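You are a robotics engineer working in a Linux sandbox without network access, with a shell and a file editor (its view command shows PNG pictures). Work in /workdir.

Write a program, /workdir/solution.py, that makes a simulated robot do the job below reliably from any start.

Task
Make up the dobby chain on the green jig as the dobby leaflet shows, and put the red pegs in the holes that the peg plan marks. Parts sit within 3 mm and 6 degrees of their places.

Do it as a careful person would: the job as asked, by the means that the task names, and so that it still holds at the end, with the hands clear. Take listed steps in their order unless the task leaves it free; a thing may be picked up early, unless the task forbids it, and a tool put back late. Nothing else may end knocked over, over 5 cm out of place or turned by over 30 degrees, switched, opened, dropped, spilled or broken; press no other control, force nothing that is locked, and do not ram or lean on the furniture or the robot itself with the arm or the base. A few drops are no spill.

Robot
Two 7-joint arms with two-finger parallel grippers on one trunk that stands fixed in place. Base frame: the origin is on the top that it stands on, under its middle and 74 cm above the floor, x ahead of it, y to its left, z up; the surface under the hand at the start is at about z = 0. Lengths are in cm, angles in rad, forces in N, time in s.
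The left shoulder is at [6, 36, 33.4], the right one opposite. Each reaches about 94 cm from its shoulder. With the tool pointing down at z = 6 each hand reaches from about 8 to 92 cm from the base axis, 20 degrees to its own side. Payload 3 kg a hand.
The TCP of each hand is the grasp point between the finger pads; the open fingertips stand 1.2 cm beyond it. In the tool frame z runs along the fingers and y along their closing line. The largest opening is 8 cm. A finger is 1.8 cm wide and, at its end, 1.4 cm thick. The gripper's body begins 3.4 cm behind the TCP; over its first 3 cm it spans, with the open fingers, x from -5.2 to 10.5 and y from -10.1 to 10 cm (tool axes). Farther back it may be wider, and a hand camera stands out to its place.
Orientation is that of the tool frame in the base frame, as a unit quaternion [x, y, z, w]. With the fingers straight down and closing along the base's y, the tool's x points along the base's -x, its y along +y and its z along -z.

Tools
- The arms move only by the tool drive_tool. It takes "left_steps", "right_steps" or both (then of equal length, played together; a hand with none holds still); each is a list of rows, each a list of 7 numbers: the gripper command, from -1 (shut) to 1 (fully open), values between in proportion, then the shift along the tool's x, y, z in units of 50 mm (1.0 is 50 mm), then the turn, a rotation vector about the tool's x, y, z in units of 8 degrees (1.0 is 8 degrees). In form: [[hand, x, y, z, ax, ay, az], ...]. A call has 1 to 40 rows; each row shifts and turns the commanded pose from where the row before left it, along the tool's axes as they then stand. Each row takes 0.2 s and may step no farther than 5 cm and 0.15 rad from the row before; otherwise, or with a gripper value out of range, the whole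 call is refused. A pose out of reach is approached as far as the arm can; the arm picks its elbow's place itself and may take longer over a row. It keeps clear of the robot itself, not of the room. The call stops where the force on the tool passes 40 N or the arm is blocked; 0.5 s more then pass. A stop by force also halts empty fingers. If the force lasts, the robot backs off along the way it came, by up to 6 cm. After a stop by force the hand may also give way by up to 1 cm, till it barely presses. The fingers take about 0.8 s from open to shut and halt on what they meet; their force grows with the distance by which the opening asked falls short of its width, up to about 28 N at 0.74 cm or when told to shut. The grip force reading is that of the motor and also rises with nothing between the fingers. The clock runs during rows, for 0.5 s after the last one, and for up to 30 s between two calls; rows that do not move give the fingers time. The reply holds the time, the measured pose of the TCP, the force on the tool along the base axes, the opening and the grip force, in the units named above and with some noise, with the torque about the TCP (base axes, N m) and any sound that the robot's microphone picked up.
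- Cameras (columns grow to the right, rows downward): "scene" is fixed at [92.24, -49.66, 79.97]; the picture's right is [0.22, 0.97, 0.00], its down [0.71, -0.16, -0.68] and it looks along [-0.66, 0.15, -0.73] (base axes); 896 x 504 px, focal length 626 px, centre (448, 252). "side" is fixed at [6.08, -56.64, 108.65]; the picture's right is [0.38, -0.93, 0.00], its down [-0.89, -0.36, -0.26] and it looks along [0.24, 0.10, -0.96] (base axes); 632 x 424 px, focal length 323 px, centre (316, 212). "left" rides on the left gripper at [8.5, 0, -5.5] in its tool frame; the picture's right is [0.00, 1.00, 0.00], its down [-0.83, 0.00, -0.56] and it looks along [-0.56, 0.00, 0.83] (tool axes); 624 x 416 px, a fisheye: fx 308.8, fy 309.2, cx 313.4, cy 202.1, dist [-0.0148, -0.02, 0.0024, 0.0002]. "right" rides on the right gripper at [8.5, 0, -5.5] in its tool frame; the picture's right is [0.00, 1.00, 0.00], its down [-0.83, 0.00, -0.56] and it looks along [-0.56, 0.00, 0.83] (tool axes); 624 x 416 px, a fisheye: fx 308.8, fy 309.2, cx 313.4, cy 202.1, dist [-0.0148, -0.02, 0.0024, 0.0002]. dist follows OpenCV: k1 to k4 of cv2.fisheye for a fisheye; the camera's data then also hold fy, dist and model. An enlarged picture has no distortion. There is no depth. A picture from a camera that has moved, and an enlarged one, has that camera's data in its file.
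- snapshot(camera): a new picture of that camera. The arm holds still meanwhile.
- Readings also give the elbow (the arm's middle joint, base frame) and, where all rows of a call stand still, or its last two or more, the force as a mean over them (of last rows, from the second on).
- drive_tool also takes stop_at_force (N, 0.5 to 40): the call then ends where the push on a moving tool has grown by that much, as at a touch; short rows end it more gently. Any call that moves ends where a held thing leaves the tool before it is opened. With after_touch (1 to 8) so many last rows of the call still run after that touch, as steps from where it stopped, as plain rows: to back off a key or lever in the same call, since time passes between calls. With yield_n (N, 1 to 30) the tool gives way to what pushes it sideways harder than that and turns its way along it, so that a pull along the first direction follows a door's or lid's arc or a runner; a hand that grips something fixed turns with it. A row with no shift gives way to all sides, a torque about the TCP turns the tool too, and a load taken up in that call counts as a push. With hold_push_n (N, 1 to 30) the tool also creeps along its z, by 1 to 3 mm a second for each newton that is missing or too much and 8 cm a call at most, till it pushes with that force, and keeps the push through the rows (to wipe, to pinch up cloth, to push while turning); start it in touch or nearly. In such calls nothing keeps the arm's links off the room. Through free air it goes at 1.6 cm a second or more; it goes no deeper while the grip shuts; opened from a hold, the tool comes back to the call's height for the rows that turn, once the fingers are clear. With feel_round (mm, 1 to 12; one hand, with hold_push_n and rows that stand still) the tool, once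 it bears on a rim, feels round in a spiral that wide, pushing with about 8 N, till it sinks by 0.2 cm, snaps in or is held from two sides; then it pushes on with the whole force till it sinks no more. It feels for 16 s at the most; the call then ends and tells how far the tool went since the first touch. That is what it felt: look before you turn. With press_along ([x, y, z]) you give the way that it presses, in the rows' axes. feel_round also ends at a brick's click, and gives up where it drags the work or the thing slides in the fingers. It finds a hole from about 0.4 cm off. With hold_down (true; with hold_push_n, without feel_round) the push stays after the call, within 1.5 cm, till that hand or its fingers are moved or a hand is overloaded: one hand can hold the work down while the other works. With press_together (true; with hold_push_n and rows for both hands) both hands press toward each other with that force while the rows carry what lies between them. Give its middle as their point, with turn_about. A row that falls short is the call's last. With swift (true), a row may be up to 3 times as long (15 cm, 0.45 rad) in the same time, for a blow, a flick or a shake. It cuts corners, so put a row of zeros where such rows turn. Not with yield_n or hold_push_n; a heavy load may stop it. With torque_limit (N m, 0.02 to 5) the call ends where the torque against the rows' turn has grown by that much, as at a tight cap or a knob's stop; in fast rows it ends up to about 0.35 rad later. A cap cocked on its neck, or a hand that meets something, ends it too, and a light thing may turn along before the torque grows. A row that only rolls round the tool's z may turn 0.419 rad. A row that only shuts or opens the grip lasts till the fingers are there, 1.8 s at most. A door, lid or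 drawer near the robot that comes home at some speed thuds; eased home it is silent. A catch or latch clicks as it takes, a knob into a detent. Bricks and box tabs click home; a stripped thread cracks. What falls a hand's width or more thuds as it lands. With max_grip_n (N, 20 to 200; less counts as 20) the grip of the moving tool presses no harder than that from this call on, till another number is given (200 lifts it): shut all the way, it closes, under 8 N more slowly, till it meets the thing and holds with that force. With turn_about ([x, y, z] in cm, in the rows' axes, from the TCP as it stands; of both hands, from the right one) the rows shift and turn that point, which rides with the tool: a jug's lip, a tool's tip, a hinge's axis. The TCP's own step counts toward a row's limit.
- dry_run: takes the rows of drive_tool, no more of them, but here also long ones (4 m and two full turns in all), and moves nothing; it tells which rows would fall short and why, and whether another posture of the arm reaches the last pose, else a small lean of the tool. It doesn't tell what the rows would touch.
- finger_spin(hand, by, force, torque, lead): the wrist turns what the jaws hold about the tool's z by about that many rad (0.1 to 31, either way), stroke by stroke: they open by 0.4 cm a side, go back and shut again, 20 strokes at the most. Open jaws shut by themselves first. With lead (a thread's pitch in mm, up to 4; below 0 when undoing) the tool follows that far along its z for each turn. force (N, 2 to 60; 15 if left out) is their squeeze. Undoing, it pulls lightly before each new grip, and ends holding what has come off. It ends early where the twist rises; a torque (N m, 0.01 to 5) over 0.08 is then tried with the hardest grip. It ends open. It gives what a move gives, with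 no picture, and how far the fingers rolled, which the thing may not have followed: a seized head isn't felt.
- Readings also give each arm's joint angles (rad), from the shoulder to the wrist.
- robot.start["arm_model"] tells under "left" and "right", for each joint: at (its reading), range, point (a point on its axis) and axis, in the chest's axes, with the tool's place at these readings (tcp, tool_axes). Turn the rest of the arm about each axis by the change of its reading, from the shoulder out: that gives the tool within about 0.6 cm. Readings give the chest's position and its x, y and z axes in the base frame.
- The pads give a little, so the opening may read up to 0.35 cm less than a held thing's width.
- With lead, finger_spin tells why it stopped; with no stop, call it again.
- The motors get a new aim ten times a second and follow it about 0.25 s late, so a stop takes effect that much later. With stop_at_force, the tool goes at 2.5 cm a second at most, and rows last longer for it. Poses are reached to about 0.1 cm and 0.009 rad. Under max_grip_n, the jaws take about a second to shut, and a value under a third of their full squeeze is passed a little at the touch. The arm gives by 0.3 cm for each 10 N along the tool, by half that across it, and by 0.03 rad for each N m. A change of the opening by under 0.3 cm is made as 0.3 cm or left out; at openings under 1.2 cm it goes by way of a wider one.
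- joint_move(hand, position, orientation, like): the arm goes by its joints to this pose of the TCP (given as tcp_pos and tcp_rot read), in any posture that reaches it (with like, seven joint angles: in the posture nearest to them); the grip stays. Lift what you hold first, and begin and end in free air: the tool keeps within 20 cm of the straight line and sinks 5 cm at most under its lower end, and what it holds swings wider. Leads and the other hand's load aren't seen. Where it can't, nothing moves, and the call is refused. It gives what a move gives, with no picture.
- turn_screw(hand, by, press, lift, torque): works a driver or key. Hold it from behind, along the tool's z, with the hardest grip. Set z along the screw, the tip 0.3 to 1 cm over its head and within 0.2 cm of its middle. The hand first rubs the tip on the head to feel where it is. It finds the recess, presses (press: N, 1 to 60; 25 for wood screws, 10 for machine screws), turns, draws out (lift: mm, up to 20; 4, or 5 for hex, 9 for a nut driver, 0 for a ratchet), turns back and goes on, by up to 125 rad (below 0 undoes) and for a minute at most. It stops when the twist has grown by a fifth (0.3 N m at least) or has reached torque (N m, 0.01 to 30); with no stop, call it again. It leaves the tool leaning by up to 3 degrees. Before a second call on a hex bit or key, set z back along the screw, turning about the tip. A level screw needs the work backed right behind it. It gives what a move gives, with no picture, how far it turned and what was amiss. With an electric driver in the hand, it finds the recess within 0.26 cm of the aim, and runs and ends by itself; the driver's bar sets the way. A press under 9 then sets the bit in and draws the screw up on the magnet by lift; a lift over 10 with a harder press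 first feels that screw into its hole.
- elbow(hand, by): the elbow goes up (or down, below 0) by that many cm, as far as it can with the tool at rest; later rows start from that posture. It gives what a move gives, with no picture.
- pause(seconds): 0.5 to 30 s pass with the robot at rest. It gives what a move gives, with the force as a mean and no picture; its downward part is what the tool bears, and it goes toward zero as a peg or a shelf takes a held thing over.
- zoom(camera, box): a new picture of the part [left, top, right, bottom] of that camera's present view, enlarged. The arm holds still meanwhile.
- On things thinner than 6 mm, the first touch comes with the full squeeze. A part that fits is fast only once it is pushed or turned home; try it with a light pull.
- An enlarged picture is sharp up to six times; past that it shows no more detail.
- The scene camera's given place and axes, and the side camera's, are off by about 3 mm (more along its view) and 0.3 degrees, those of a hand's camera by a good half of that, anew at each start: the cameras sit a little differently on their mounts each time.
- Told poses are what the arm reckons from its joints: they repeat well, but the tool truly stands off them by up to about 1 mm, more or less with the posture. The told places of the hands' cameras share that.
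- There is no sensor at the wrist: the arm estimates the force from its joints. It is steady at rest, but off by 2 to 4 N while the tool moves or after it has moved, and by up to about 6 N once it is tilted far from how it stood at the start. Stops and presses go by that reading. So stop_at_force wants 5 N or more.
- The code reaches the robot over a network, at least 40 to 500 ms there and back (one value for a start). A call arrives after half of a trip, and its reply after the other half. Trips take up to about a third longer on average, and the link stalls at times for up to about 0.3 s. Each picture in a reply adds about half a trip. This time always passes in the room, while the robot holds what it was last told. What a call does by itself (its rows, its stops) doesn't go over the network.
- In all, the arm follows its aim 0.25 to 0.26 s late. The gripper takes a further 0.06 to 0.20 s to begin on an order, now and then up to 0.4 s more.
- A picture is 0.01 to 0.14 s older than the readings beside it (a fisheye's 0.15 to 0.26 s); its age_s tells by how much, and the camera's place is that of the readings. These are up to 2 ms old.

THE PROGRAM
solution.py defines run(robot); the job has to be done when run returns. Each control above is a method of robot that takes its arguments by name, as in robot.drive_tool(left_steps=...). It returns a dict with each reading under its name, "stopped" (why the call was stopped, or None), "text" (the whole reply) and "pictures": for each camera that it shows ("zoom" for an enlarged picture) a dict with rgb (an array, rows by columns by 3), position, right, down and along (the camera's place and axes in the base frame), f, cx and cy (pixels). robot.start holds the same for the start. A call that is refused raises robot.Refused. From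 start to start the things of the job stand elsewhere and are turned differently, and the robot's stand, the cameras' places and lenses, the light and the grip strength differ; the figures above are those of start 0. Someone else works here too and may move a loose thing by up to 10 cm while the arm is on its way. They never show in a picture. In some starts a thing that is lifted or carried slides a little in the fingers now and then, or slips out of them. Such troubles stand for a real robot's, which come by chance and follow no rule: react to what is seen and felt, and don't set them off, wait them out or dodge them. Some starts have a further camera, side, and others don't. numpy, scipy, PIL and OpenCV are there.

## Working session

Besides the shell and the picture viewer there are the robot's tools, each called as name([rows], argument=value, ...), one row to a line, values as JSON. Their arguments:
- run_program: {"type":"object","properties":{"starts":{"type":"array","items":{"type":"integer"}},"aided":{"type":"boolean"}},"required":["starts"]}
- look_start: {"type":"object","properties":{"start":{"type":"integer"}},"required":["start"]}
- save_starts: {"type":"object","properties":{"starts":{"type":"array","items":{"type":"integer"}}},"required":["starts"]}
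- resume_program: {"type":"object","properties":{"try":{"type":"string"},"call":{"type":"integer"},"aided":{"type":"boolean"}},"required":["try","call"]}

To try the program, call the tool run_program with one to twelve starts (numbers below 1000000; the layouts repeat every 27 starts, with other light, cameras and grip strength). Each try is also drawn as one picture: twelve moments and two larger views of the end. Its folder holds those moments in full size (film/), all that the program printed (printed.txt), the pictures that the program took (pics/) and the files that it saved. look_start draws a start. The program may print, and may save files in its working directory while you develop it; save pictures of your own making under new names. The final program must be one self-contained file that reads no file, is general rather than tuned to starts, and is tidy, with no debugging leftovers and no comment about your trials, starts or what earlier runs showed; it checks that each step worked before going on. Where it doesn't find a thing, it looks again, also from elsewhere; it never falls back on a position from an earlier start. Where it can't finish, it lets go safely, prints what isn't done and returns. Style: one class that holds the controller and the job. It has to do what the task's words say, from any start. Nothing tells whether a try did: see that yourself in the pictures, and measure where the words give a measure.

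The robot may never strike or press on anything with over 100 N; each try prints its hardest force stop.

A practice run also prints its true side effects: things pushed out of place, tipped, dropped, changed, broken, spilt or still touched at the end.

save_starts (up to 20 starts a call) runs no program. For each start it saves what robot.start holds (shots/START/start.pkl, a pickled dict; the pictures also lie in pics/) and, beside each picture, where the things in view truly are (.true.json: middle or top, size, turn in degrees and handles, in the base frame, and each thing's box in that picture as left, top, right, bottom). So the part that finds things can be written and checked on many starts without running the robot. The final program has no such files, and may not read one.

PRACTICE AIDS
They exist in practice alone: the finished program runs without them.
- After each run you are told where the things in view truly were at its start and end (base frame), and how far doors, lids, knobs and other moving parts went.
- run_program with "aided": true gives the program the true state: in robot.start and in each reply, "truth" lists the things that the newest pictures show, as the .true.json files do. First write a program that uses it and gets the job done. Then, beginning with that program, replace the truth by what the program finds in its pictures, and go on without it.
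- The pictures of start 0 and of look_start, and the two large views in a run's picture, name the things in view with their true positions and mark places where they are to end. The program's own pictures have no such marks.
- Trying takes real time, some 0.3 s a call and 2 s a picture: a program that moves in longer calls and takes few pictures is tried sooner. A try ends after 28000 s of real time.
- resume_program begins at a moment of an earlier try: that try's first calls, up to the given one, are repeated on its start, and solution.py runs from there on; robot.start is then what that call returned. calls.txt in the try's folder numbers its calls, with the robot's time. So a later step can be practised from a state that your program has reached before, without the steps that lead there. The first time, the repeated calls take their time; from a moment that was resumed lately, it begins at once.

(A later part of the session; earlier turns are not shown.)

```bash
cd /workdir && cat src/60_motion.py src/70_planning.py
```

```text
# ---------------------------------------------------------------- controller and job

class DobbyChain:
    """Drives the two arms and does the job. A step that fails raises RuntimeError."""

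    def __init__(self, robot):
        self.robot = robot
        self.reading = robot.start
        self.random = np.random.default_rng(0)
        self.opening = dict.fromkeys(HANDS, 8.0)
        self.load = dict.fromkeys(HANDS)
        self.camera_error = {hand: np.zeros(3) for hand in HANDS}
        self.cast = {}
        self.way_out = {hand: [] for hand in HANDS}
        self.active = "right"
        self.jig = None
        self.tall, self.low = [card_zone(-200, 200), block((-12, 75), (-200, 200), (0, 15))], []
        self.parts, self.places = [], []
        self.setbacks = []
        self.known = {}

    # ------------------------------------------------------------ readings and plain moves

    def call(self, control, **arguments):
        self.reading = {**self.reading, **getattr(self.robot, control)(**arguments)}
        return self.reading

    def tool(self, hand):
        pose = shift(*self.reading[f"{hand}_tcp_pos"])
        pose[:3, :3] = Rotation.from_quat(self.reading[f"{hand}_tcp_rot"]).as_matrix()
        return pose

    def posture(self, hand):
        return np.array(self.reading[f"{hand}_joint angles"])

    def width(self, hand):
        return self.reading[f"{hand}_width"]

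    def rows(self, hand, goal, step):
        """Rows of drive_tool for a straight line from where the tool is."""
        start = self.tool(hand)
        way, spin = difference(start, goal)
        count = int(max(np.linalg.norm(way) / step, np.linalg.norm(spin) / min(0.13, step / 8))) + 1
        poses = between(start, goal, count + 1)
        steps = inverse(poses[:-1]) @ poses[1:]
        turns = Rotation.from_matrix(steps[:, :3, :3]).as_rotvec(degrees=True)
        return np.c_[np.full(count, self.opening[hand] / 4 - 1), steps[:, :3, 3] / 5, turns / 8].tolist()

    def line(self, hand, goal, step=2.5, **guard):
        """Go straight to a pose; tells whether the hand got there."""
        rows = self.rows(hand, goal, step)
        for first in range(0, len(rows), 40):
            if self.call("drive_tool", **{f"{hand}_steps": rows[first:first + 40]}, **guard)["stopped"]:
                break
        way, spin = difference(self.tool(hand), goal)
        return np.linalg.norm(way) < 0.45 and np.linalg.norm(spin) < 0.05

    def set_fingers(self, hand, opening):
        self.opening[hand] = opening
        self.call("drive_tool", **{f"{hand}_steps": [[opening / 4 - 1, 0, 0, 0, 0, 0, 0]]})

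    # ------------------------------------------------------------ moves through the room

    def room(self, hand, postures, balls, other=None, close=False):
        """Clearance to spare in each posture; below zero there is too little.

        balls stand for the hand with its load and other for the other arm, parked if left out.
        Close to the work less room will do, and the hand is checked apart.
        """
        frames = link_frames(hand, postures)
        arm = arm_points(frames)
        points = np.concatenate([arm[:, ARM_LINK > 1], carry(frames[:, 8], balls[:, :3])], 1)
        radii = np.r_[ARM_RADIUS[ARM_LINK > 1], balls[:, 3]]
        margin = 0.8 if close and other is not None else 2.3
        other = whole_arm(OTHER[hand], PARKED) if other is None else other
        palm = carry(frames[:, 8], COARSE_HAND[:, :3])
        gaps = box_distance(points, FIXTURES + AIRWAY + self.tall, 12) - radii
        return np.min([gaps[:, :-len(balls)].min(1) - 0.8 if close else gaps.min(1) - 1.5,
                       ball_gap(points, radii, other) - margin,
                       ball_gap(palm, COARSE_HAND[:, 3], other[:(ARM_LINK < 2).sum()]) - 4.3,
                       self_clearance(frames, arm, palm)], 0)

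    def bulk(self, hand):
        load = self.load[hand]
        return COARSE_HAND if load is None else laden(load.kind, load)

    def route(self, hand, goal, margin):
        """Postures from here to the goal with clear straight stretches between (RRT-Connect)."""
        start, balls = self.posture(hand), self.bulk(hand)
        other = whole_arm(OTHER[hand], self.posture(OTHER[hand]), self.bulk(OTHER[hand]))
        ends = self.room(hand, [start, goal], balls, other)

        def extend(first, second):
            path = np.linspace(first, second, int(np.abs(second - first).max() / 0.04) + 2)
            # Close to its ends a path needs no more room than they have.
            wanted = np.min([np.minimum(margin, spare - 0.3 + 2 * margin * np.abs(path - end).max(1))
                             for spare, end in zip(ends, (start, goal))], 0)
            blocked = np.flatnonzero(self.room(hand, path, balls, other) < wanted)
            return (second, True) if not len(blocked) else (path[max(blocked[0] - 2, 0)], False)

        def grow(tree, aim):
            branch = min(tree, key=lambda b: np.square(b[-1] - aim).sum())
            reached, arrived = extend(branch[-1], aim)
            tree.append(branch + [reached])
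            return arrived

        trees = [[start]], [[goal]]
        for attempt in range(600):
            near, far = trees[::1 if attempt % 2 else -1]
            if attempt:
                aim = start + (goal - start) * self.random.random()
                aim = aim + self.random.normal(0, min(0.15 + attempt / 60, 1.3), 7)
                grow(near, np.clip(aim, JOINT_RANGE[0] + 0.15, JOINT_RANGE[1] - 0.15))
            if grow(far, near[-1][-1]):
                break
        else:
            raise RuntimeError(f"no clear way for the {hand} arm")
        path = trees[0][-1] + trees[1][-1][-2::-1]
        if len(path) > 2:
            path = [q for pair in zip(path, path[1:]) for q in np.linspace(*pair, 4)[:-1]] + [goal]
        kept = [0]
        while kept[-1] < len(path) - 1:
            later = range(len(path) - 1, kept[-1] + 1, -1)
            kept.append(next((n for n in later if extend(path[kept[-1]], path[n])[1]), kept[-1] + 1))
        return [path[n] for n in kept[1:]]

    def hop(self, hand, goal):
        """One straight stretch in joint space, halved while the tool would swing wide or dip."""
        start = self.posture(hand)
        tools = link_frames(hand, np.linspace(start, goal, 9))[:, 8]
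        points = tools[:, :3, 3]
        swing = np.linalg.norm(points - np.linspace(points[0], points[-1], 9), axis=1).max()
        dip = points[[0, -1], 2].min() - points[:, 2].min()
        if swing > 14 or dip > 3 or np.abs(goal - start).max() > 2.8:
            self.hop(hand, (start + goal) / 2)
            return self.hop(hand, goal)
        reading = self.call("joint_move", hand=hand, position=points[-1].tolist(), like=goal.tolist(),
                            orientation=Rotation.from_matrix(tools[-1, :3, :3]).as_quat().tolist())
        if reading["stopped"] or np.abs(self.posture(hand) - goal).max() > 0.4:
            raise RuntimeError(f"the {hand} arm did not get where it was sent")

    def travel(self, hand, goal, alone=True):
        """Take an arm to a posture; unless the two work together, the other one parks first."""
        if alone:
            self.travel(OTHER[hand], PARKED, alone=False)
            self.active = hand
        if np.abs(self.posture(hand) - goal).max() < (0.2 if goal is PARKED else 0.005):
            return
        for margin in (1.5, 2.5, 3.5, 4.5):
            try:
                for posture in self.route(hand, goal, margin):
                    self.hop(hand, posture)
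                return
            except self.robot.Refused:
                continue
        raise RuntimeError(f"the {hand} arm refused every way")

    def free_postures(self, hand, tool, balls, other=None):
        """Postures for this tool pose that a long move may end in, the easiest first."""
        postures = postures_for(hand, tool)
        if len(postures):
            postures = postures[self.room(hand, postures, balls, other) > 0.5]
        return postures[np.argsort(awkwardness(postures) + 0.15 * np.abs(postures - self.posture(hand)).max(1))]

    # ------------------------------------------------------------ choosing how to move a part

    def stance(self, hand, kind, option, boxes):
        """A tool option with the way in to it and a posture to start from, or None."""
        tool, bulk = option.tool, laden(kind, option.grasp)
        if not len(postures_for(hand, tool)):
            return None
        over = shift(z=3.8) @ tool
        rise = max(HOVER_HEIGHT - (carry(over, bulk[:, :3])[:, 2] - bulk[:, 3]).min(), 2.5)
        balls = hand_balls(option.grasp.width + SLACK)
        slants = [np.zeros(2), unit((self.jig - tool)[:2, 3]), 1.3 * unit((tool - MIRROR[hand] @ ARM_BASE)[:2, 3])]
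        for slant in slants + ([-unit(tool[:2, 2])] if tool[2, 2] > -0.97 else []):
            hover = shift(*rise * slant, rise) @ over
            path = np.concatenate([between(hover, over, 3), between(over, tool, 3)[1:]])
            if clearance(path[:-1], balls, boxes).min() < 0:
                continue
            starts = self.free_postures(hand, hover, bulk)
            starts = postures = np.vstack([starts[:3], starts[3::len(starts) // 6 + 1]])
            for pose in path[[1, 2, 4]]:
                postures = follow(hand, postures, pose)
                reached = np.isfinite(postures[:, 0])
                if reached.any():
                    reached[reached] = self.room(hand, postures[reached], PALM_BALLS, close=True) > 0
                starts, postures = starts[reached], postures[reached]
            if len(starts):
                strain = np.maximum(awkwardness(starts), awkwardness(postures))
                return Record(**vars(option), hand=hand, over=over, hover=hover, posture=starts[strain.argmin()],
                              strain=0.5 * strain.min())
        return None

    def cheapest(self, hands, kind, options, boxes, onward=None):
        """The best stance among the options; onward prices what follows it, None meaning no way."""
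        def guess(hand, option):
            shunned = sum(failed == hand and np.abs(tool - option.tool)[:3, :3].max() < 0.3
                          and np.abs(tool - option.tool).max() < 1.5 for failed, tool in self.setbacks)
            return (option.cost + option.grasp.penalty + reach_cost(hand, option.tool)
                    + 0.3 * (hand != self.active) + 3 * shunned)

        found, barred = [], set()
        ranked = sorted(((guess(*pair), *pair) for pair in product(hands, options)), key=lambda entry: entry[0])
        for price, hand, option in ranked[:500]:
            if len(found) >= 5 or any(price > best.price - 1.0 for best in found):
                break
            stance = (hand, id(option.grasp)) not in barred and self.stance(hand, kind, option, boxes)
            if stance:
                rest = onward(hand, option.grasp) if onward else Record(price=0.0)
                if rest is None:
                    barred.add((hand, id(option.grasp)))
                else:
                    stance.price = price + stance.strain + rest.price
                    found.append(stance)
        return min(found, key=lambda best: best.price, default=None)

    def way_on(self, hand, kind, grasp, way):
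        """The plan for going on in one of the WAYS with a part held like this, or None."""
        key = hand, id(grasp), way
            planner = {"seat": self.plan_seat, "pass": self.plan_pass, "rest": self.plan_rest}[way]
            self.known[key] = planner(hand, kind, grasp)

    def plan_seat(self, hand, kind, grasp):
        places = self.open_places(kind)
        boxes = self.obstacles(but=[part for part in self.parts if part.kind == kind and not part.place])
        options = tool_options(kind, grasp, np.array([place.pose for place in places]), boxes, 0.3)
        for option in options:
            option.place = places[option.number]
        return self.cheapest([hand], kind, options, boxes)

    def plan_rest(self, hand, kind, grasp):
        """How to lay a part on a clear spot of the table, as far as may be where both arms reach."""
        boxes = self.obstacles()
        rests = [rest for _, _, rests in RESTS[kind] for rest in rests if lowest(kind, rest) > -0.1]
        poses = np.array([self.jig @ shift(x, y) @ turn("z", yaw) @ rest for rest in rests
                          for x, y, yaw in lattice(range(-12, 9, 4), range(-48, 37, 4), (0, 90))])
        poses = poses[clearance(poses, PART_BALLS[kind], boxes[1:]) > 3.5]
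        distances = np.linalg.norm(poses[:, :2, 3] - (34, 0), axis=1)
        nearest = np.argsort(distances)[:12 * len(rests)]
        options = tool_options(kind, grasp, poses[nearest], boxes, 0.3)
        for option in options:
            option.pose = poses[nearest[option.number]]
            option.cost += 0.1 * distances[nearest[option.number]]
        return self.cheapest([hand], kind, options, boxes)

    def plan_pass(self, giver, kind, held):
        for grasp in GRASPS[kind]:
            tools = second_grasps(kind, held, grasp) if grasp.pose[2, 2] < -0.5 else ()
            rest = len(tools) and self.way_on(OTHER[giver], kind, grasp, "seat")
            for taken in tools if rest else ():
                meeting = self.meeting(giver, kind, held, taken)
                if meeting:
                    meeting.grasp = Record(pose=taken, width=grasp.width)
                    meeting.price = grasp.penalty + rest.price
                    return meeting
        return None

    def meeting(self, giver, kind, held, taken):
        """Postures of both arms from which a part can pass from one to the other, or None."""
        taker, bulk = OTHER[giver], laden(kind, held)
        spots = [(36, np.clip(self.jig[1, 3] + side, -14, 20), z) for side, z in ((24, 24), (-24, 24), (24, 34))]
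        for pose in meeting_poses(giver, held.pose, taken, spots):
            giving, taking = pose @ held.pose, pose @ taken
            for offer in self.free_postures(giver, giving, bulk)[:1]:
                arm = whole_arm(giver, offer, bulk)
                for wait in self.free_postures(taker, taking @ shift(z=-STAND_OFF), COARSE_HAND, arm)[:1]:
                    take, leave = follow(taker, wait, taking), follow(giver, offer, giving @ shift(z=-STAND_OFF))
                    strain = awkwardness(np.vstack([offer, wait, take, leave]))
                    if np.all(strain < 4) and min(
                            self.room(taker, take, COARSE_HAND, arm[:len(ARM_BALLS)], close=True),
                            self.room(giver, offer, COARSE_HAND, whole_arm(taker, take)[:len(ARM_BALLS)], close=True),
                            self.room(giver, leave, COARSE_HAND, whole_arm(taker, take), close=True)) > 0:
                        return Record(offer=offer, wait=wait)
        return None

    def plan_pick(self, part, way):
        boxes = self.obstacles(but=[part])
        rolls = (0,) if part.kind == "peg" and part.pose[2, 2] > 0.9 else (0, -7, 7, -13, 13)
        options = [option for grasp, roll in product(GRASPS[part.kind], rolls)
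                   for option in tool_options(part.kind, grasp, part.pose[None], boxes, 0.0, roll)]
        if way == "seat":
            options = [option for option in options if option.grasp.pose[2, 2] < -0.5]
        return self.cheapest(HANDS, part.kind, options, boxes,
                             lambda hand, grasp: self.way_on(hand, part.kind, grasp, way))

    def next_pick(self, kind):
        """The loose part to take next and how.

        What lies on the jig goes first, then parts that need a slanted or endwise grasp while
        there is still room round their places; hemmed-in parts and hand-overs wait.
        """
        def turn_of(plan):
            part, stance = plan
            spot = part.pose[None, :3, 3]
            on_jig = spot[0, 2] > 2 and box_distance(spot, moved(self.jig, BODIES["jig"][:1]))[0] < 4
            failures = sum(np.linalg.norm(tool[:2, 3] - spot[0, :2]) < 2.5 for _, tool in self.setbacks)
            return (stance.cost - 0.7 * stance.grasp.penalty + 0.3 * (stance.hand != self.active)
                    - 10 * on_jig + 3 * failures)

        self.known = {}
        loose = [part for part in self.parts if part.kind == kind and not part.place]
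        if not loose:
            raise RuntimeError(f"no loose {kind} is to be seen")
        for way in WAYS:
            plans = [(part, stance) for part in loose for stance in [self.plan_pick(part, way)] if stance]
            if plans:
                return min(plans, key=turn_of)
        raise RuntimeError(f"no way was found to take hold of a {kind}")
```

```bash
cd /workdir && cat src/65_seeing.py src/80_job.py
```

```text
    # ------------------------------------------------------------ looking

    def raw_picture(self, hand, point=None, radius=None):
        """A picture from a hand at rest, enlarged to this radius round a point if one is given."""
        self.call("pause", seconds=0.5)
        if point is None:
            return make_view(self.call("snapshot", camera=hand)["pictures"][hand])
        lens, camera = make_view(self.robot.start["pictures"][hand]), self.tool(hand) @ CAMERA_MOUNT
        lens.origin, lens.axes = camera[:3, 3], camera[:3, :3].T
        size = np.array(lens.rgb.shape[1::-1])
        half = np.clip(lens.focal[0] * radius / np.linalg.norm(point - lens.origin), 52, 170)
        centre = np.clip(project(lens, point), half + 1, size - half - 1)
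        corners = np.r_[centre - half, centre + half].round().astype(int).tolist()
        return make_view(self.call("zoom", camera=hand, box=corners)["pictures"]["zoom"])

    def develop(self, hand, view, tool):
        view.origin = view.origin - tool[:3, :3] @ self.camera_error[hand]
        view.smooth = cv2.GaussianBlur(view.rgb.astype(np.float32), (0, 0), 0.7)
        view.maps = colour_maps(view.rgb, self.cast[hand])
        view.blocks = hand_blocks(tool, self.width(hand))
        view.balls = np.vstack([whole_arm(OTHER[hand], self.posture(OTHER[hand])),
                                whole_arm(hand, self.posture(hand))[:24]])
        return view

    def picture(self, hand, point=None, radius=None):
        view = self.raw_picture(hand, point, radius)
        return self.develop(hand, view, self.tool(hand))

    def face(self, point, distance, leans=(0, 15, 30), sides=range(0, 360, 45), hands=None):
        """Point the camera of whichever hand gets there easily at a spot; returns that hand."""
        point = np.array(point, float)
        tools = camera_poses(point, distance, leans, sides)
        for some, hand in product((tools[:5], tools[5:]), hands or (self.active, OTHER[self.active])):
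            for tool in some:
                for posture in self.free_postures(hand, tool, COARSE_HAND)[:1]:
                    arms = np.vstack([whole_arm(OTHER[hand], PARKED), whole_arm(hand, posture)[:len(ARM_BALLS)]])
                    blind = hidden((tool @ CAMERA_MOUNT)[:3, 3], point[None], FIXTURES[1:], arms)[0]
                    if awkwardness(posture)[0] < 2.5 and not blind:
                        self.travel(hand, posture)
                        if self.opening[hand] < 8:
                            self.set_fingers(hand, 8.0)
                        return hand
        return None

    def views_of(self, *aims):
        """Pictures for aims of a point, a distance, an enlargement's radius and perhaps leans and sides."""
        views = []
        for point, distance, radius, *bearing in aims:
            hand = self.face(point, distance, *bearing)
            if hand:
                views.append(self.picture(hand, np.array(point) if radius else None, radius))
        return views

    def calibrate(self, hand):
        """Learn a camera's colour cast from the table and its place from the finger pads."""
        shots = []
        for x, y in ((26, 0), (26, -12), (30, -24)):
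            if self.face(carry(MIRROR[hand], [(x, y, 0)])[0], 36, hands=[hand]):
                shots.append((self.raw_picture(hand), self.tool(hand)))
        if not shots:
            raise RuntimeError(f"the {hand} camera can't be brought over the table")
        self.cast[hand] = np.median([table_hue(view.rgb) for view, _ in shots], 0)
        for view, tool in shots:
            self.develop(hand, view, tool)
            view.origin, view.axes = carry(inverse(tool), [view.origin])[0], view.axes @ tool[:3, :3]
            view.blocks = view.balls = ()
        pads = fit([view for view, _ in shots], np.eye(4), PADS, (0.3, 0.3, 0.3, 0, 0, 0), (0.6, 0.25, 0.12))
        if pads.quality > 0.35:
            self.camera_error[hand] = pads.pose[:3, 3]

    def locate_jig(self):
        for y in (-22, 10, -45):
            rough = find_jig(self.views_of(((30, y, 0), 60, None)))
            if rough is not None:
                top = rough[:3, 3] + (0, 0, 1.8)
                views = self.views_of((top, 30, None), (top, 30, 15))
                found = fit(views, rough, MODELS["jig"], (1, 1, 0, 0, 0, 3), (1.5, 0.5, 0.2))
                if found.quality > 0.35:
                    return found.pose
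        raise RuntimeError("the green jig was not found")

    def read_plan(self, plan):
        middle = carry(plan, PLAN_MARKS).mean(0)
        front = np.degrees(np.arctan2(plan[1, 0], plan[0, 0])) + 180
        for distance, side in ((34, 0), (40, 15), (30, -15)):
            for view in self.views_of((middle, distance, 14, (50, 40, 30), (front + side, front - 20, front + 20))):
                found = fit([view], plan, MODELS["plan"], (0.5, 0.5, 0, 0, 0, 2), (1.0, 0.4))
                marks = read_marks(view, found.pose)
                if marks is not None:
                    return marks
        raise RuntimeError("the peg plan could not be read")

    def obstacles(self, but=()):
        """Boxes for the table and everything on it but some parts."""
        parts = [b for part in self.parts if not any(part is other for other in but)
                 for b in moved(part.pose, BODIES[part.kind])]
        return FIXTURES + self.tall + self.low + parts

    def supports(self):
        lags = [b for part in self.parts if part.kind == "lag" for b in moved(part.pose, [box(np.eye(4), LAG_HALF)])
                if abs(part.pose[2, 2]) > 0.9]
        return [b for b in self.low if b.half[:2].min() > 1.05] + lags

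    def blind_spot_views(self, views, xs, ys):
        """Further pictures, of what these views leave unseen within some limits."""
        grid = chart(views, xs, ys, 1.0, FIXTURES[1:] + self.tall)
        blind = (sum(grid.weights) < 0.5) & (box_distance(grid.points + (0, 0, 2), FIXTURES[1:] + self.tall) > 1)
        more = []
        for _ in range(10):
            if not blind.any():
                break
            spot = grid.points.reshape(-1, 3)[np.argmax(blind * ndimage.uniform_filter(1.0 * blind, 7))]
            blind &= np.linalg.norm(grid.points - spot, axis=-1) > 5
            for view in self.views_of((spot + (0, 0, 1), 32, None, (0, 15, 30, 42))):
                blind &= chart([view], xs, ys, 1.0, FIXTURES[1:] + self.tall).weights[0] < 0.3
                more.append(view)
        return more

    def survey(self, margin):
        """Look over the table, so much beyond the usual, and list the parts on it and in the chain."""
        x, y = self.jig[:2, 3]
        spots = carry(self.jig, np.c_[SURVEY_SPOTS, np.zeros(len(SURVEY_SPOTS))])
        spots[:, :2] += self.random.uniform(-3, 3, 2)
        views = self.views_of(*[(spot, 34, None) for spot in spots])
        cards = find_cards(views, self.jig)
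        if len(cards) == len(CARD_SIZES):
            self.tall = [b for name, pose in cards.items() for b in moved(pose, BODIES[name])] + neighbours(y)
        xs, ys = (x - 31 - margin, x + 19 + margin), (y - 53 - margin, y + 46 + margin)
        views += self.blind_spot_views(views, xs, ys)
        self.low = moved(self.jig, BODIES["jig"])
        self.low += [b for pose in find_racks(views, self.jig) for b in moved(pose, BODIES["rack"])]
        if not self.places:
            if "plan" not in cards:
                raise RuntimeError("the peg plan was not found")
            self.places = chain_places(self.jig, self.read_plan(cards["plan"]))
        self.parts = []
        for kind in KINDS:
            places = [place for place in self.places if place.kind == kind]
            boxes = self.obstacles()[1:]
            grid = chart(views, np.add(xs, (-5, 10)), np.add(ys, (-4, 6)), 0.3 if kind == "lag" else 0.2, boxes,
                         self.supports())
            label = moved(self.jig, [block((-11.4, -8.6), (-10.5, 10.5), (-1, 3))] if kind == "link" else [])
            poses = [place.pose for place in places] + resting_poses(grid, kind, len(places) + 3, label)
            reaches = (1.5, 0.7, 0.3) if kind == "lag" else (0.7, 0.3)
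            matches = [match(facing(views, pose, boxes), kind, pose, (0.5, 0.5, 0.15, 0, 0, 8), reaches, boxes)
                       for pose in poses]
            for found in distinct(kind, matches, len(places)):
                place = next((place for place in places if sits_in(place, found.pose)), None)
                plain = found.quality > 0.45 and found.pose[2, 2] > 0.9 and lowest(kind, found.pose) < 0.3
                self.parts.append(Record(kind=kind, pose=found.pose if place is None else place.pose,
                                         place=place, certain=plain or place is not None))
        for part in [part for part in self.parts if not part.certain]:
            self.inspect(part)

    def inspect(self, part):
        """Look closely, from three sides, at how a part lies; forget it if it isn't there."""
        kind, (x, y, z) = part.kind, part.pose[:3, 3]
        distance, radius = (30, 13) if kind == "lag" else (22, 4)
        views = self.views_of(*[((x, y, z), distance, radius, *bearing) for bearing in (
            ((0, 15, 30),), ((32, 20), (90, 45, 135)), ((32, 20), (-90, -45, -135)))])
        boxes = self.obstacles(but=[part])[1:]
        span = radius + 1
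        supports = [b for b in self.supports() if not np.allclose(b.pose, part.pose)]
        grid = chart(views, (x - span, x + span), (y - span, y + span), 0.2, boxes, supports)
        poses = [part.pose] + [pose for pose in resting_poses(grid, kind, 2) if np.hypot(*pose[:2, 3] - (x, y)) < 2]
        best = distinct(kind, [match(views, kind, pose, (0.5, 0.5, 0.5, 12, 12, 12), (1.0, 0.5, 0.25, 0.15), boxes)
                               for pose in poses], 1)
        if not best:
            self.parts = [other for other in self.parts if other is not part]
            return
        part.pose, part.certain = settled(kind, best[0].pose, supports), True
        part.place = next((place for place in self.open_places(kind) if sits_in(place, part.pose)), None)

    def open_places(self, kind):
        return [place for place in self.places
                if place.kind == kind and not any(part.place is place for part in self.parts)]

    # ------------------------------------------------------------ handling a part

    def holds(self, hand):
        return self.load[hand] is not None and self.width(hand) > 0.5

    def must(self, hand, goal, step=2.5, **guard):
        if not self.line(hand, goal, step, **guard):
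            raise RuntimeError(f"the {hand} hand was stopped on its way")

    def back_off(self, hand):
        """Leave the work along the way that the hand came."""
        while self.way_out[hand]:
            self.line(hand, self.way_out[hand].pop(0), 1.5)

    def grip(self, hand, kind, pose, width):
        """Shut the fingers on a part that is believed to be at this pose."""
        self.set_fingers(hand, 0.0)
        if abs(self.width(hand) - width) > 0.35:
            found = self.width(hand)
            self.set_fingers(hand, min(max(found, width) + 0.6, 8.0))
            raise RuntimeError(f"the {hand} hand closed on {found:.1f} cm instead of a {kind}")
        self.load[hand] = Record(kind=kind, pose=inverse(pose) @ self.tool(hand), width=width, penalty=0.0)

    def release(self, hand, slack):
        self.set_fingers(hand, min(self.width(hand) + slack, 8.0))
        self.load[hand] = None

    def held(self, hand):
        return self.tool(hand) @ inverse(self.load[hand].pose)

    def gauge(self, hand, view=None):
        """Check that the part is still held, and measure in a picture how it sits in the fingers."""
        load = self.load[hand]
        if view is None:
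            view = self.picture(hand, *(() if load.kind == "lag" else (self.held(hand)[:3, 3], 3.5)))
        if not self.holds(hand):
            raise RuntimeError(f"a {load.kind} slipped out of the {hand} hand")
        found = held_part(view, self.tool(hand), load)
        if found is not None:
            load.pose = inverse(found) @ self.tool(hand)

    def pick(self, part, stance):
        hand, kind = stance.hand, part.kind
        self.travel(hand, stance.posture)
        if self.opening[hand] < 8:
            self.set_fingers(hand, 8.0)
        view = self.picture(hand, *(() if kind == "lag" else (part.pose[:3, 3], 5)))
        found = match([view], kind, part.pose, (0.4, 0.4, 0, 0, 0, 5), (0.8, 0.3, 0.15), self.obstacles(but=[part])[1:])
        if found.quality < 0.3:
            raise RuntimeError(f"a {kind} is no longer where it was seen")
        moved_by = found.pose @ inverse(part.pose)
        tool, over = moved_by @ stance.tool, moved_by @ stance.over
        self.set_fingers(hand, stance.grasp.width + SLACK + stance.gap)
        self.way_out[hand] = [over, stance.hover]
        self.must(hand, over)
        self.must(hand, tool, 0.4, stop_at_force=8)
        self.grip(hand, kind, tool @ stance.skew @ inverse(tool) @ found.pose, stance.grasp.width)
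        self.parts = [other for other in self.parts if other is not part]
        self.back_off(hand)
        self.gauge(hand)

    def hand_over(self, giver, meeting):
        taker, load = OTHER[giver], self.load[giver]
        self.travel(giver, meeting.offer)
        planned = self.held(giver)
        self.gauge(giver)
        way, spin = difference(planned, self.held(giver))
        if np.linalg.norm(way) > 0.5 or np.linalg.norm(spin) > 0.2:
            return giver
        self.set_fingers(taker, meeting.grasp.width + 1.2)
        self.travel(taker, meeting.wait, alone=False)
        tool = self.held(giver) @ meeting.grasp.pose
        self.way_out[taker] = [tool @ shift(z=-STAND_OFF)]
        self.must(taker, tool @ shift(z=-3))
        self.must(taker, tool, 0.4, stop_at_force=8)
        self.grip(taker, load.kind, self.held(giver), meeting.grasp.width)
        self.way_out[taker], self.way_out[giver] = [], [self.tool(giver) @ shift(z=-STAND_OFF)]
        self.release(giver, 1.0)
        self.back_off(giver)
        self.travel(giver, PARKED, alone=False)
        self.gauge(taker)
        return taker

    def sight(self, hand, place):
        """Where the held part has to end, from one picture of it and of its place."""
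        kind, target = place.kind, place.pose
        view = self.picture(hand, *(() if kind == "lag" else ((self.held(hand) + target)[:3, 3] / 2, 5.5)))
        self.gauge(hand, view)
        if not place.holes:
            return aligned(kind, target, self.held(hand))
        boxes = [b for part in self.parts if part.kind != "lag" for b in moved(part.pose, BODIES[part.kind])]
        boxes += moved(self.held(hand), BODIES[kind])
        planned, seen = [], []
        for slot, spot in place.holes:
            lag = fit([view], slot, LAG_TOP, (0.2, 0.2, 0.1, 0, 0, 0.4), (0.5, 0.2, 0.08), boxes)
            if lag.quality < 0.25:
                raise RuntimeError("a lag is not to be seen in its slot")
            planned.append(carry(slot, [spot])[0])
            seen.append(carry(lag.pose, [spot])[0])
        yaw = np.arcsin(np.cross(unit(planned[-1] - planned[0]), unit(seen[-1] - seen[0]))[2])
        target = shift(*np.mean(seen, 0) - np.mean(planned, 0)) @ target @ turn("z", np.degrees(yaw))
        return aligned(kind, target, self.held(hand))

    def insert(self, hand, stance):
        place, load = stance.place, self.load[hand]
        kind, depth = place.kind, SEAT_DEPTH[place.kind]
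        self.travel(hand, stance.posture)
        target = self.sight(hand, place)
        way, spin = difference(stance.tool, target @ load.pose)
        if np.linalg.norm(way) > 0.8 or np.linalg.norm(spin) > 0.2:
            return False
        self.way_out[hand] = [shift(z=3.8) @ target @ load.pose, stance.hover]
        self.must(hand, self.way_out[hand][0])
        for _ in range(3):
            self.must(hand, shift(z=depth + 0.6) @ target @ load.pose, 0.5, stop_at_force=10)
            target = self.sight(hand, place)
            self.line(hand, shift(z=depth + 0.2) @ target @ load.pose, 0.2, stop_at_force=8)
            self.line(hand, shift(z=-0.3) @ target @ load.pose, 0.2, stop_at_force=8)
            if self.held(hand)[2, 3] - target[2, 3] > 0.4 * depth:
                self.call("drive_tool", **{f"{hand}_steps": [[-1, 0, 0, 0, 0, 0, 0]] * 4}, hold_push_n=8, feel_round=4,
                          press_along=(-self.tool(hand)[2, :3]).tolist())
            if self.held(hand)[2, 3] - target[2, 3] < 0.4 * depth:
                break
        else:
            raise RuntimeError(f"a {kind} would not go into its place")
        self.way_out[hand][0] = shift(z=3.8) @ self.tool(hand)
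        self.release(hand, 0.4 if kind == "lag" else 0.55)
        self.back_off(hand)
        self.set_fingers(hand, 8.0)
        view = self.picture(hand, *(() if kind == "lag" else (target[:3, 3], 4)))
        found = match([view], kind, target, (0.15, 0.15, 0.15, 0, 0, 1), (0.6, 0.25, 0.12), self.obstacles()[1:])
        if found.quality < 0.25 or not sits_in(place, found.pose):
            raise RuntimeError(f"a {kind} does not sit in its place")
        self.parts.append(Record(kind=kind, pose=place.pose, place=place, certain=True))
        return True

    def set_down(self, hand, stance):
        """Lay the held part on the table and let go; without a stance, right below the hand."""
        kind = self.load[hand].kind
        self.way_out[hand] = [self.tool(hand)]
        if stance:
            self.travel(hand, stance.posture)
            self.way_out[hand] = [stance.over, stance.hover]
            self.line(hand, stance.over, 1.0, stop_at_force=8)
        self.line(hand, shift(z=-lowest(kind, self.held(hand)) - 0.15) @ self.tool(hand), 0.25, stop_at_force=6)
        pose = settled(kind, self.held(hand), self.supports())
        self.release(hand, 1.0)
        self.back_off(hand)
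        self.parts.append(Record(kind=kind, pose=pose, place=None, certain=True))

    def deliver(self, hand):
        """Seat the held part, by way of the other hand where its grasp won't do, or rest it for a new grasp."""
        for _ in range(5):
            load, self.known = self.load[hand], {}
            seat = self.way_on(hand, load.kind, load, "seat")
            meeting = None if seat else self.way_on(hand, load.kind, load, "pass")
            if meeting:
                hand = self.hand_over(hand, meeting)
            elif not seat:
                break
            elif self.insert(hand, seat):
                return
        self.set_down(hand, self.plan_rest(hand, self.load[hand].kind, self.load[hand]))

    # ------------------------------------------------------------ the job

    def clear_hands(self):
        """Come away from the work and put down whatever the hands hold."""
        for hand in HANDS:
            if self.load[hand] and not self.holds(hand):
                self.release(hand, 1.2)
            self.back_off(hand)
        for hand in HANDS:
            if self.load[hand]:
                self.set_down(hand, self.plan_rest(hand, self.load[hand].kind, self.load[hand]))

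    def prepare(self):
        for hand in HANDS:
            tool = self.tool(hand)
            if tool[0, 3] > 30 and tool[2, 3] < 38 and not self.cast:
                self.line(hand, shift(-4, 0, 42 - tool[2, 3]) @ tool, 4)
        for hand in reversed(HANDS):
            if hand not in self.cast:
                self.calibrate(hand)
        self.jig = self.locate_jig()

    def make_chain(self):
        """Fill the open places in the leaflet's order: lags, links, pegs."""
        for kind in KINDS:
            picks = 2 * len(self.open_places(kind)) + 1
            while self.open_places(kind):
                if not picks:
                    raise RuntimeError(f"new grasps bring no {kind} nearer to its place")
                picks -= 1
                part, stance = self.next_pick(kind)
                self.setbacks.append((stance.hand, stance.tool))
                self.pick(part, stance)
                self.deliver(stance.hand)
                self.setbacks.pop()

    def missing(self):
        return {kind: len(self.open_places(kind)) for kind in KINDS if self.open_places(kind)}

    def work(self):
        """Survey and build in turns, till a survey finds the chain complete or nothing helps."""
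        fewest, patience = np.inf, 0
        while patience < 6:
            patience += 1
            try:
                self.clear_hands()
                if self.jig is None:
                    self.prepare()
                self.survey(8 if self.places and len(self.parts) < len(self.places) else 0)
                if not self.missing():
                    break
                if sum(self.missing().values()) < fewest:
                    fewest, patience = sum(self.missing().values()), 0
                self.make_chain()
            except (RuntimeError, self.robot.Refused) as trouble:
                print(f"Setback: {trouble}.")
        try:
            self.clear_hands()
            for hand in (self.active, OTHER[self.active]):
                self.travel(hand, PARKED, alone=False)
        except (RuntimeError, self.robot.Refused) as trouble:
            print(f"The arms could not be parked: {trouble}.")
        if not self.places:
            print("Not done: the chain was not begun.")
        elif self.missing():
            print("Not done, still to be placed:", ", ".join(f"{n} {kind}(s)" for kind, n in self.missing().items()))
        else:
            print("The chain is made up and pegged.")


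def run(robot):
    DobbyChain(robot).work()
```

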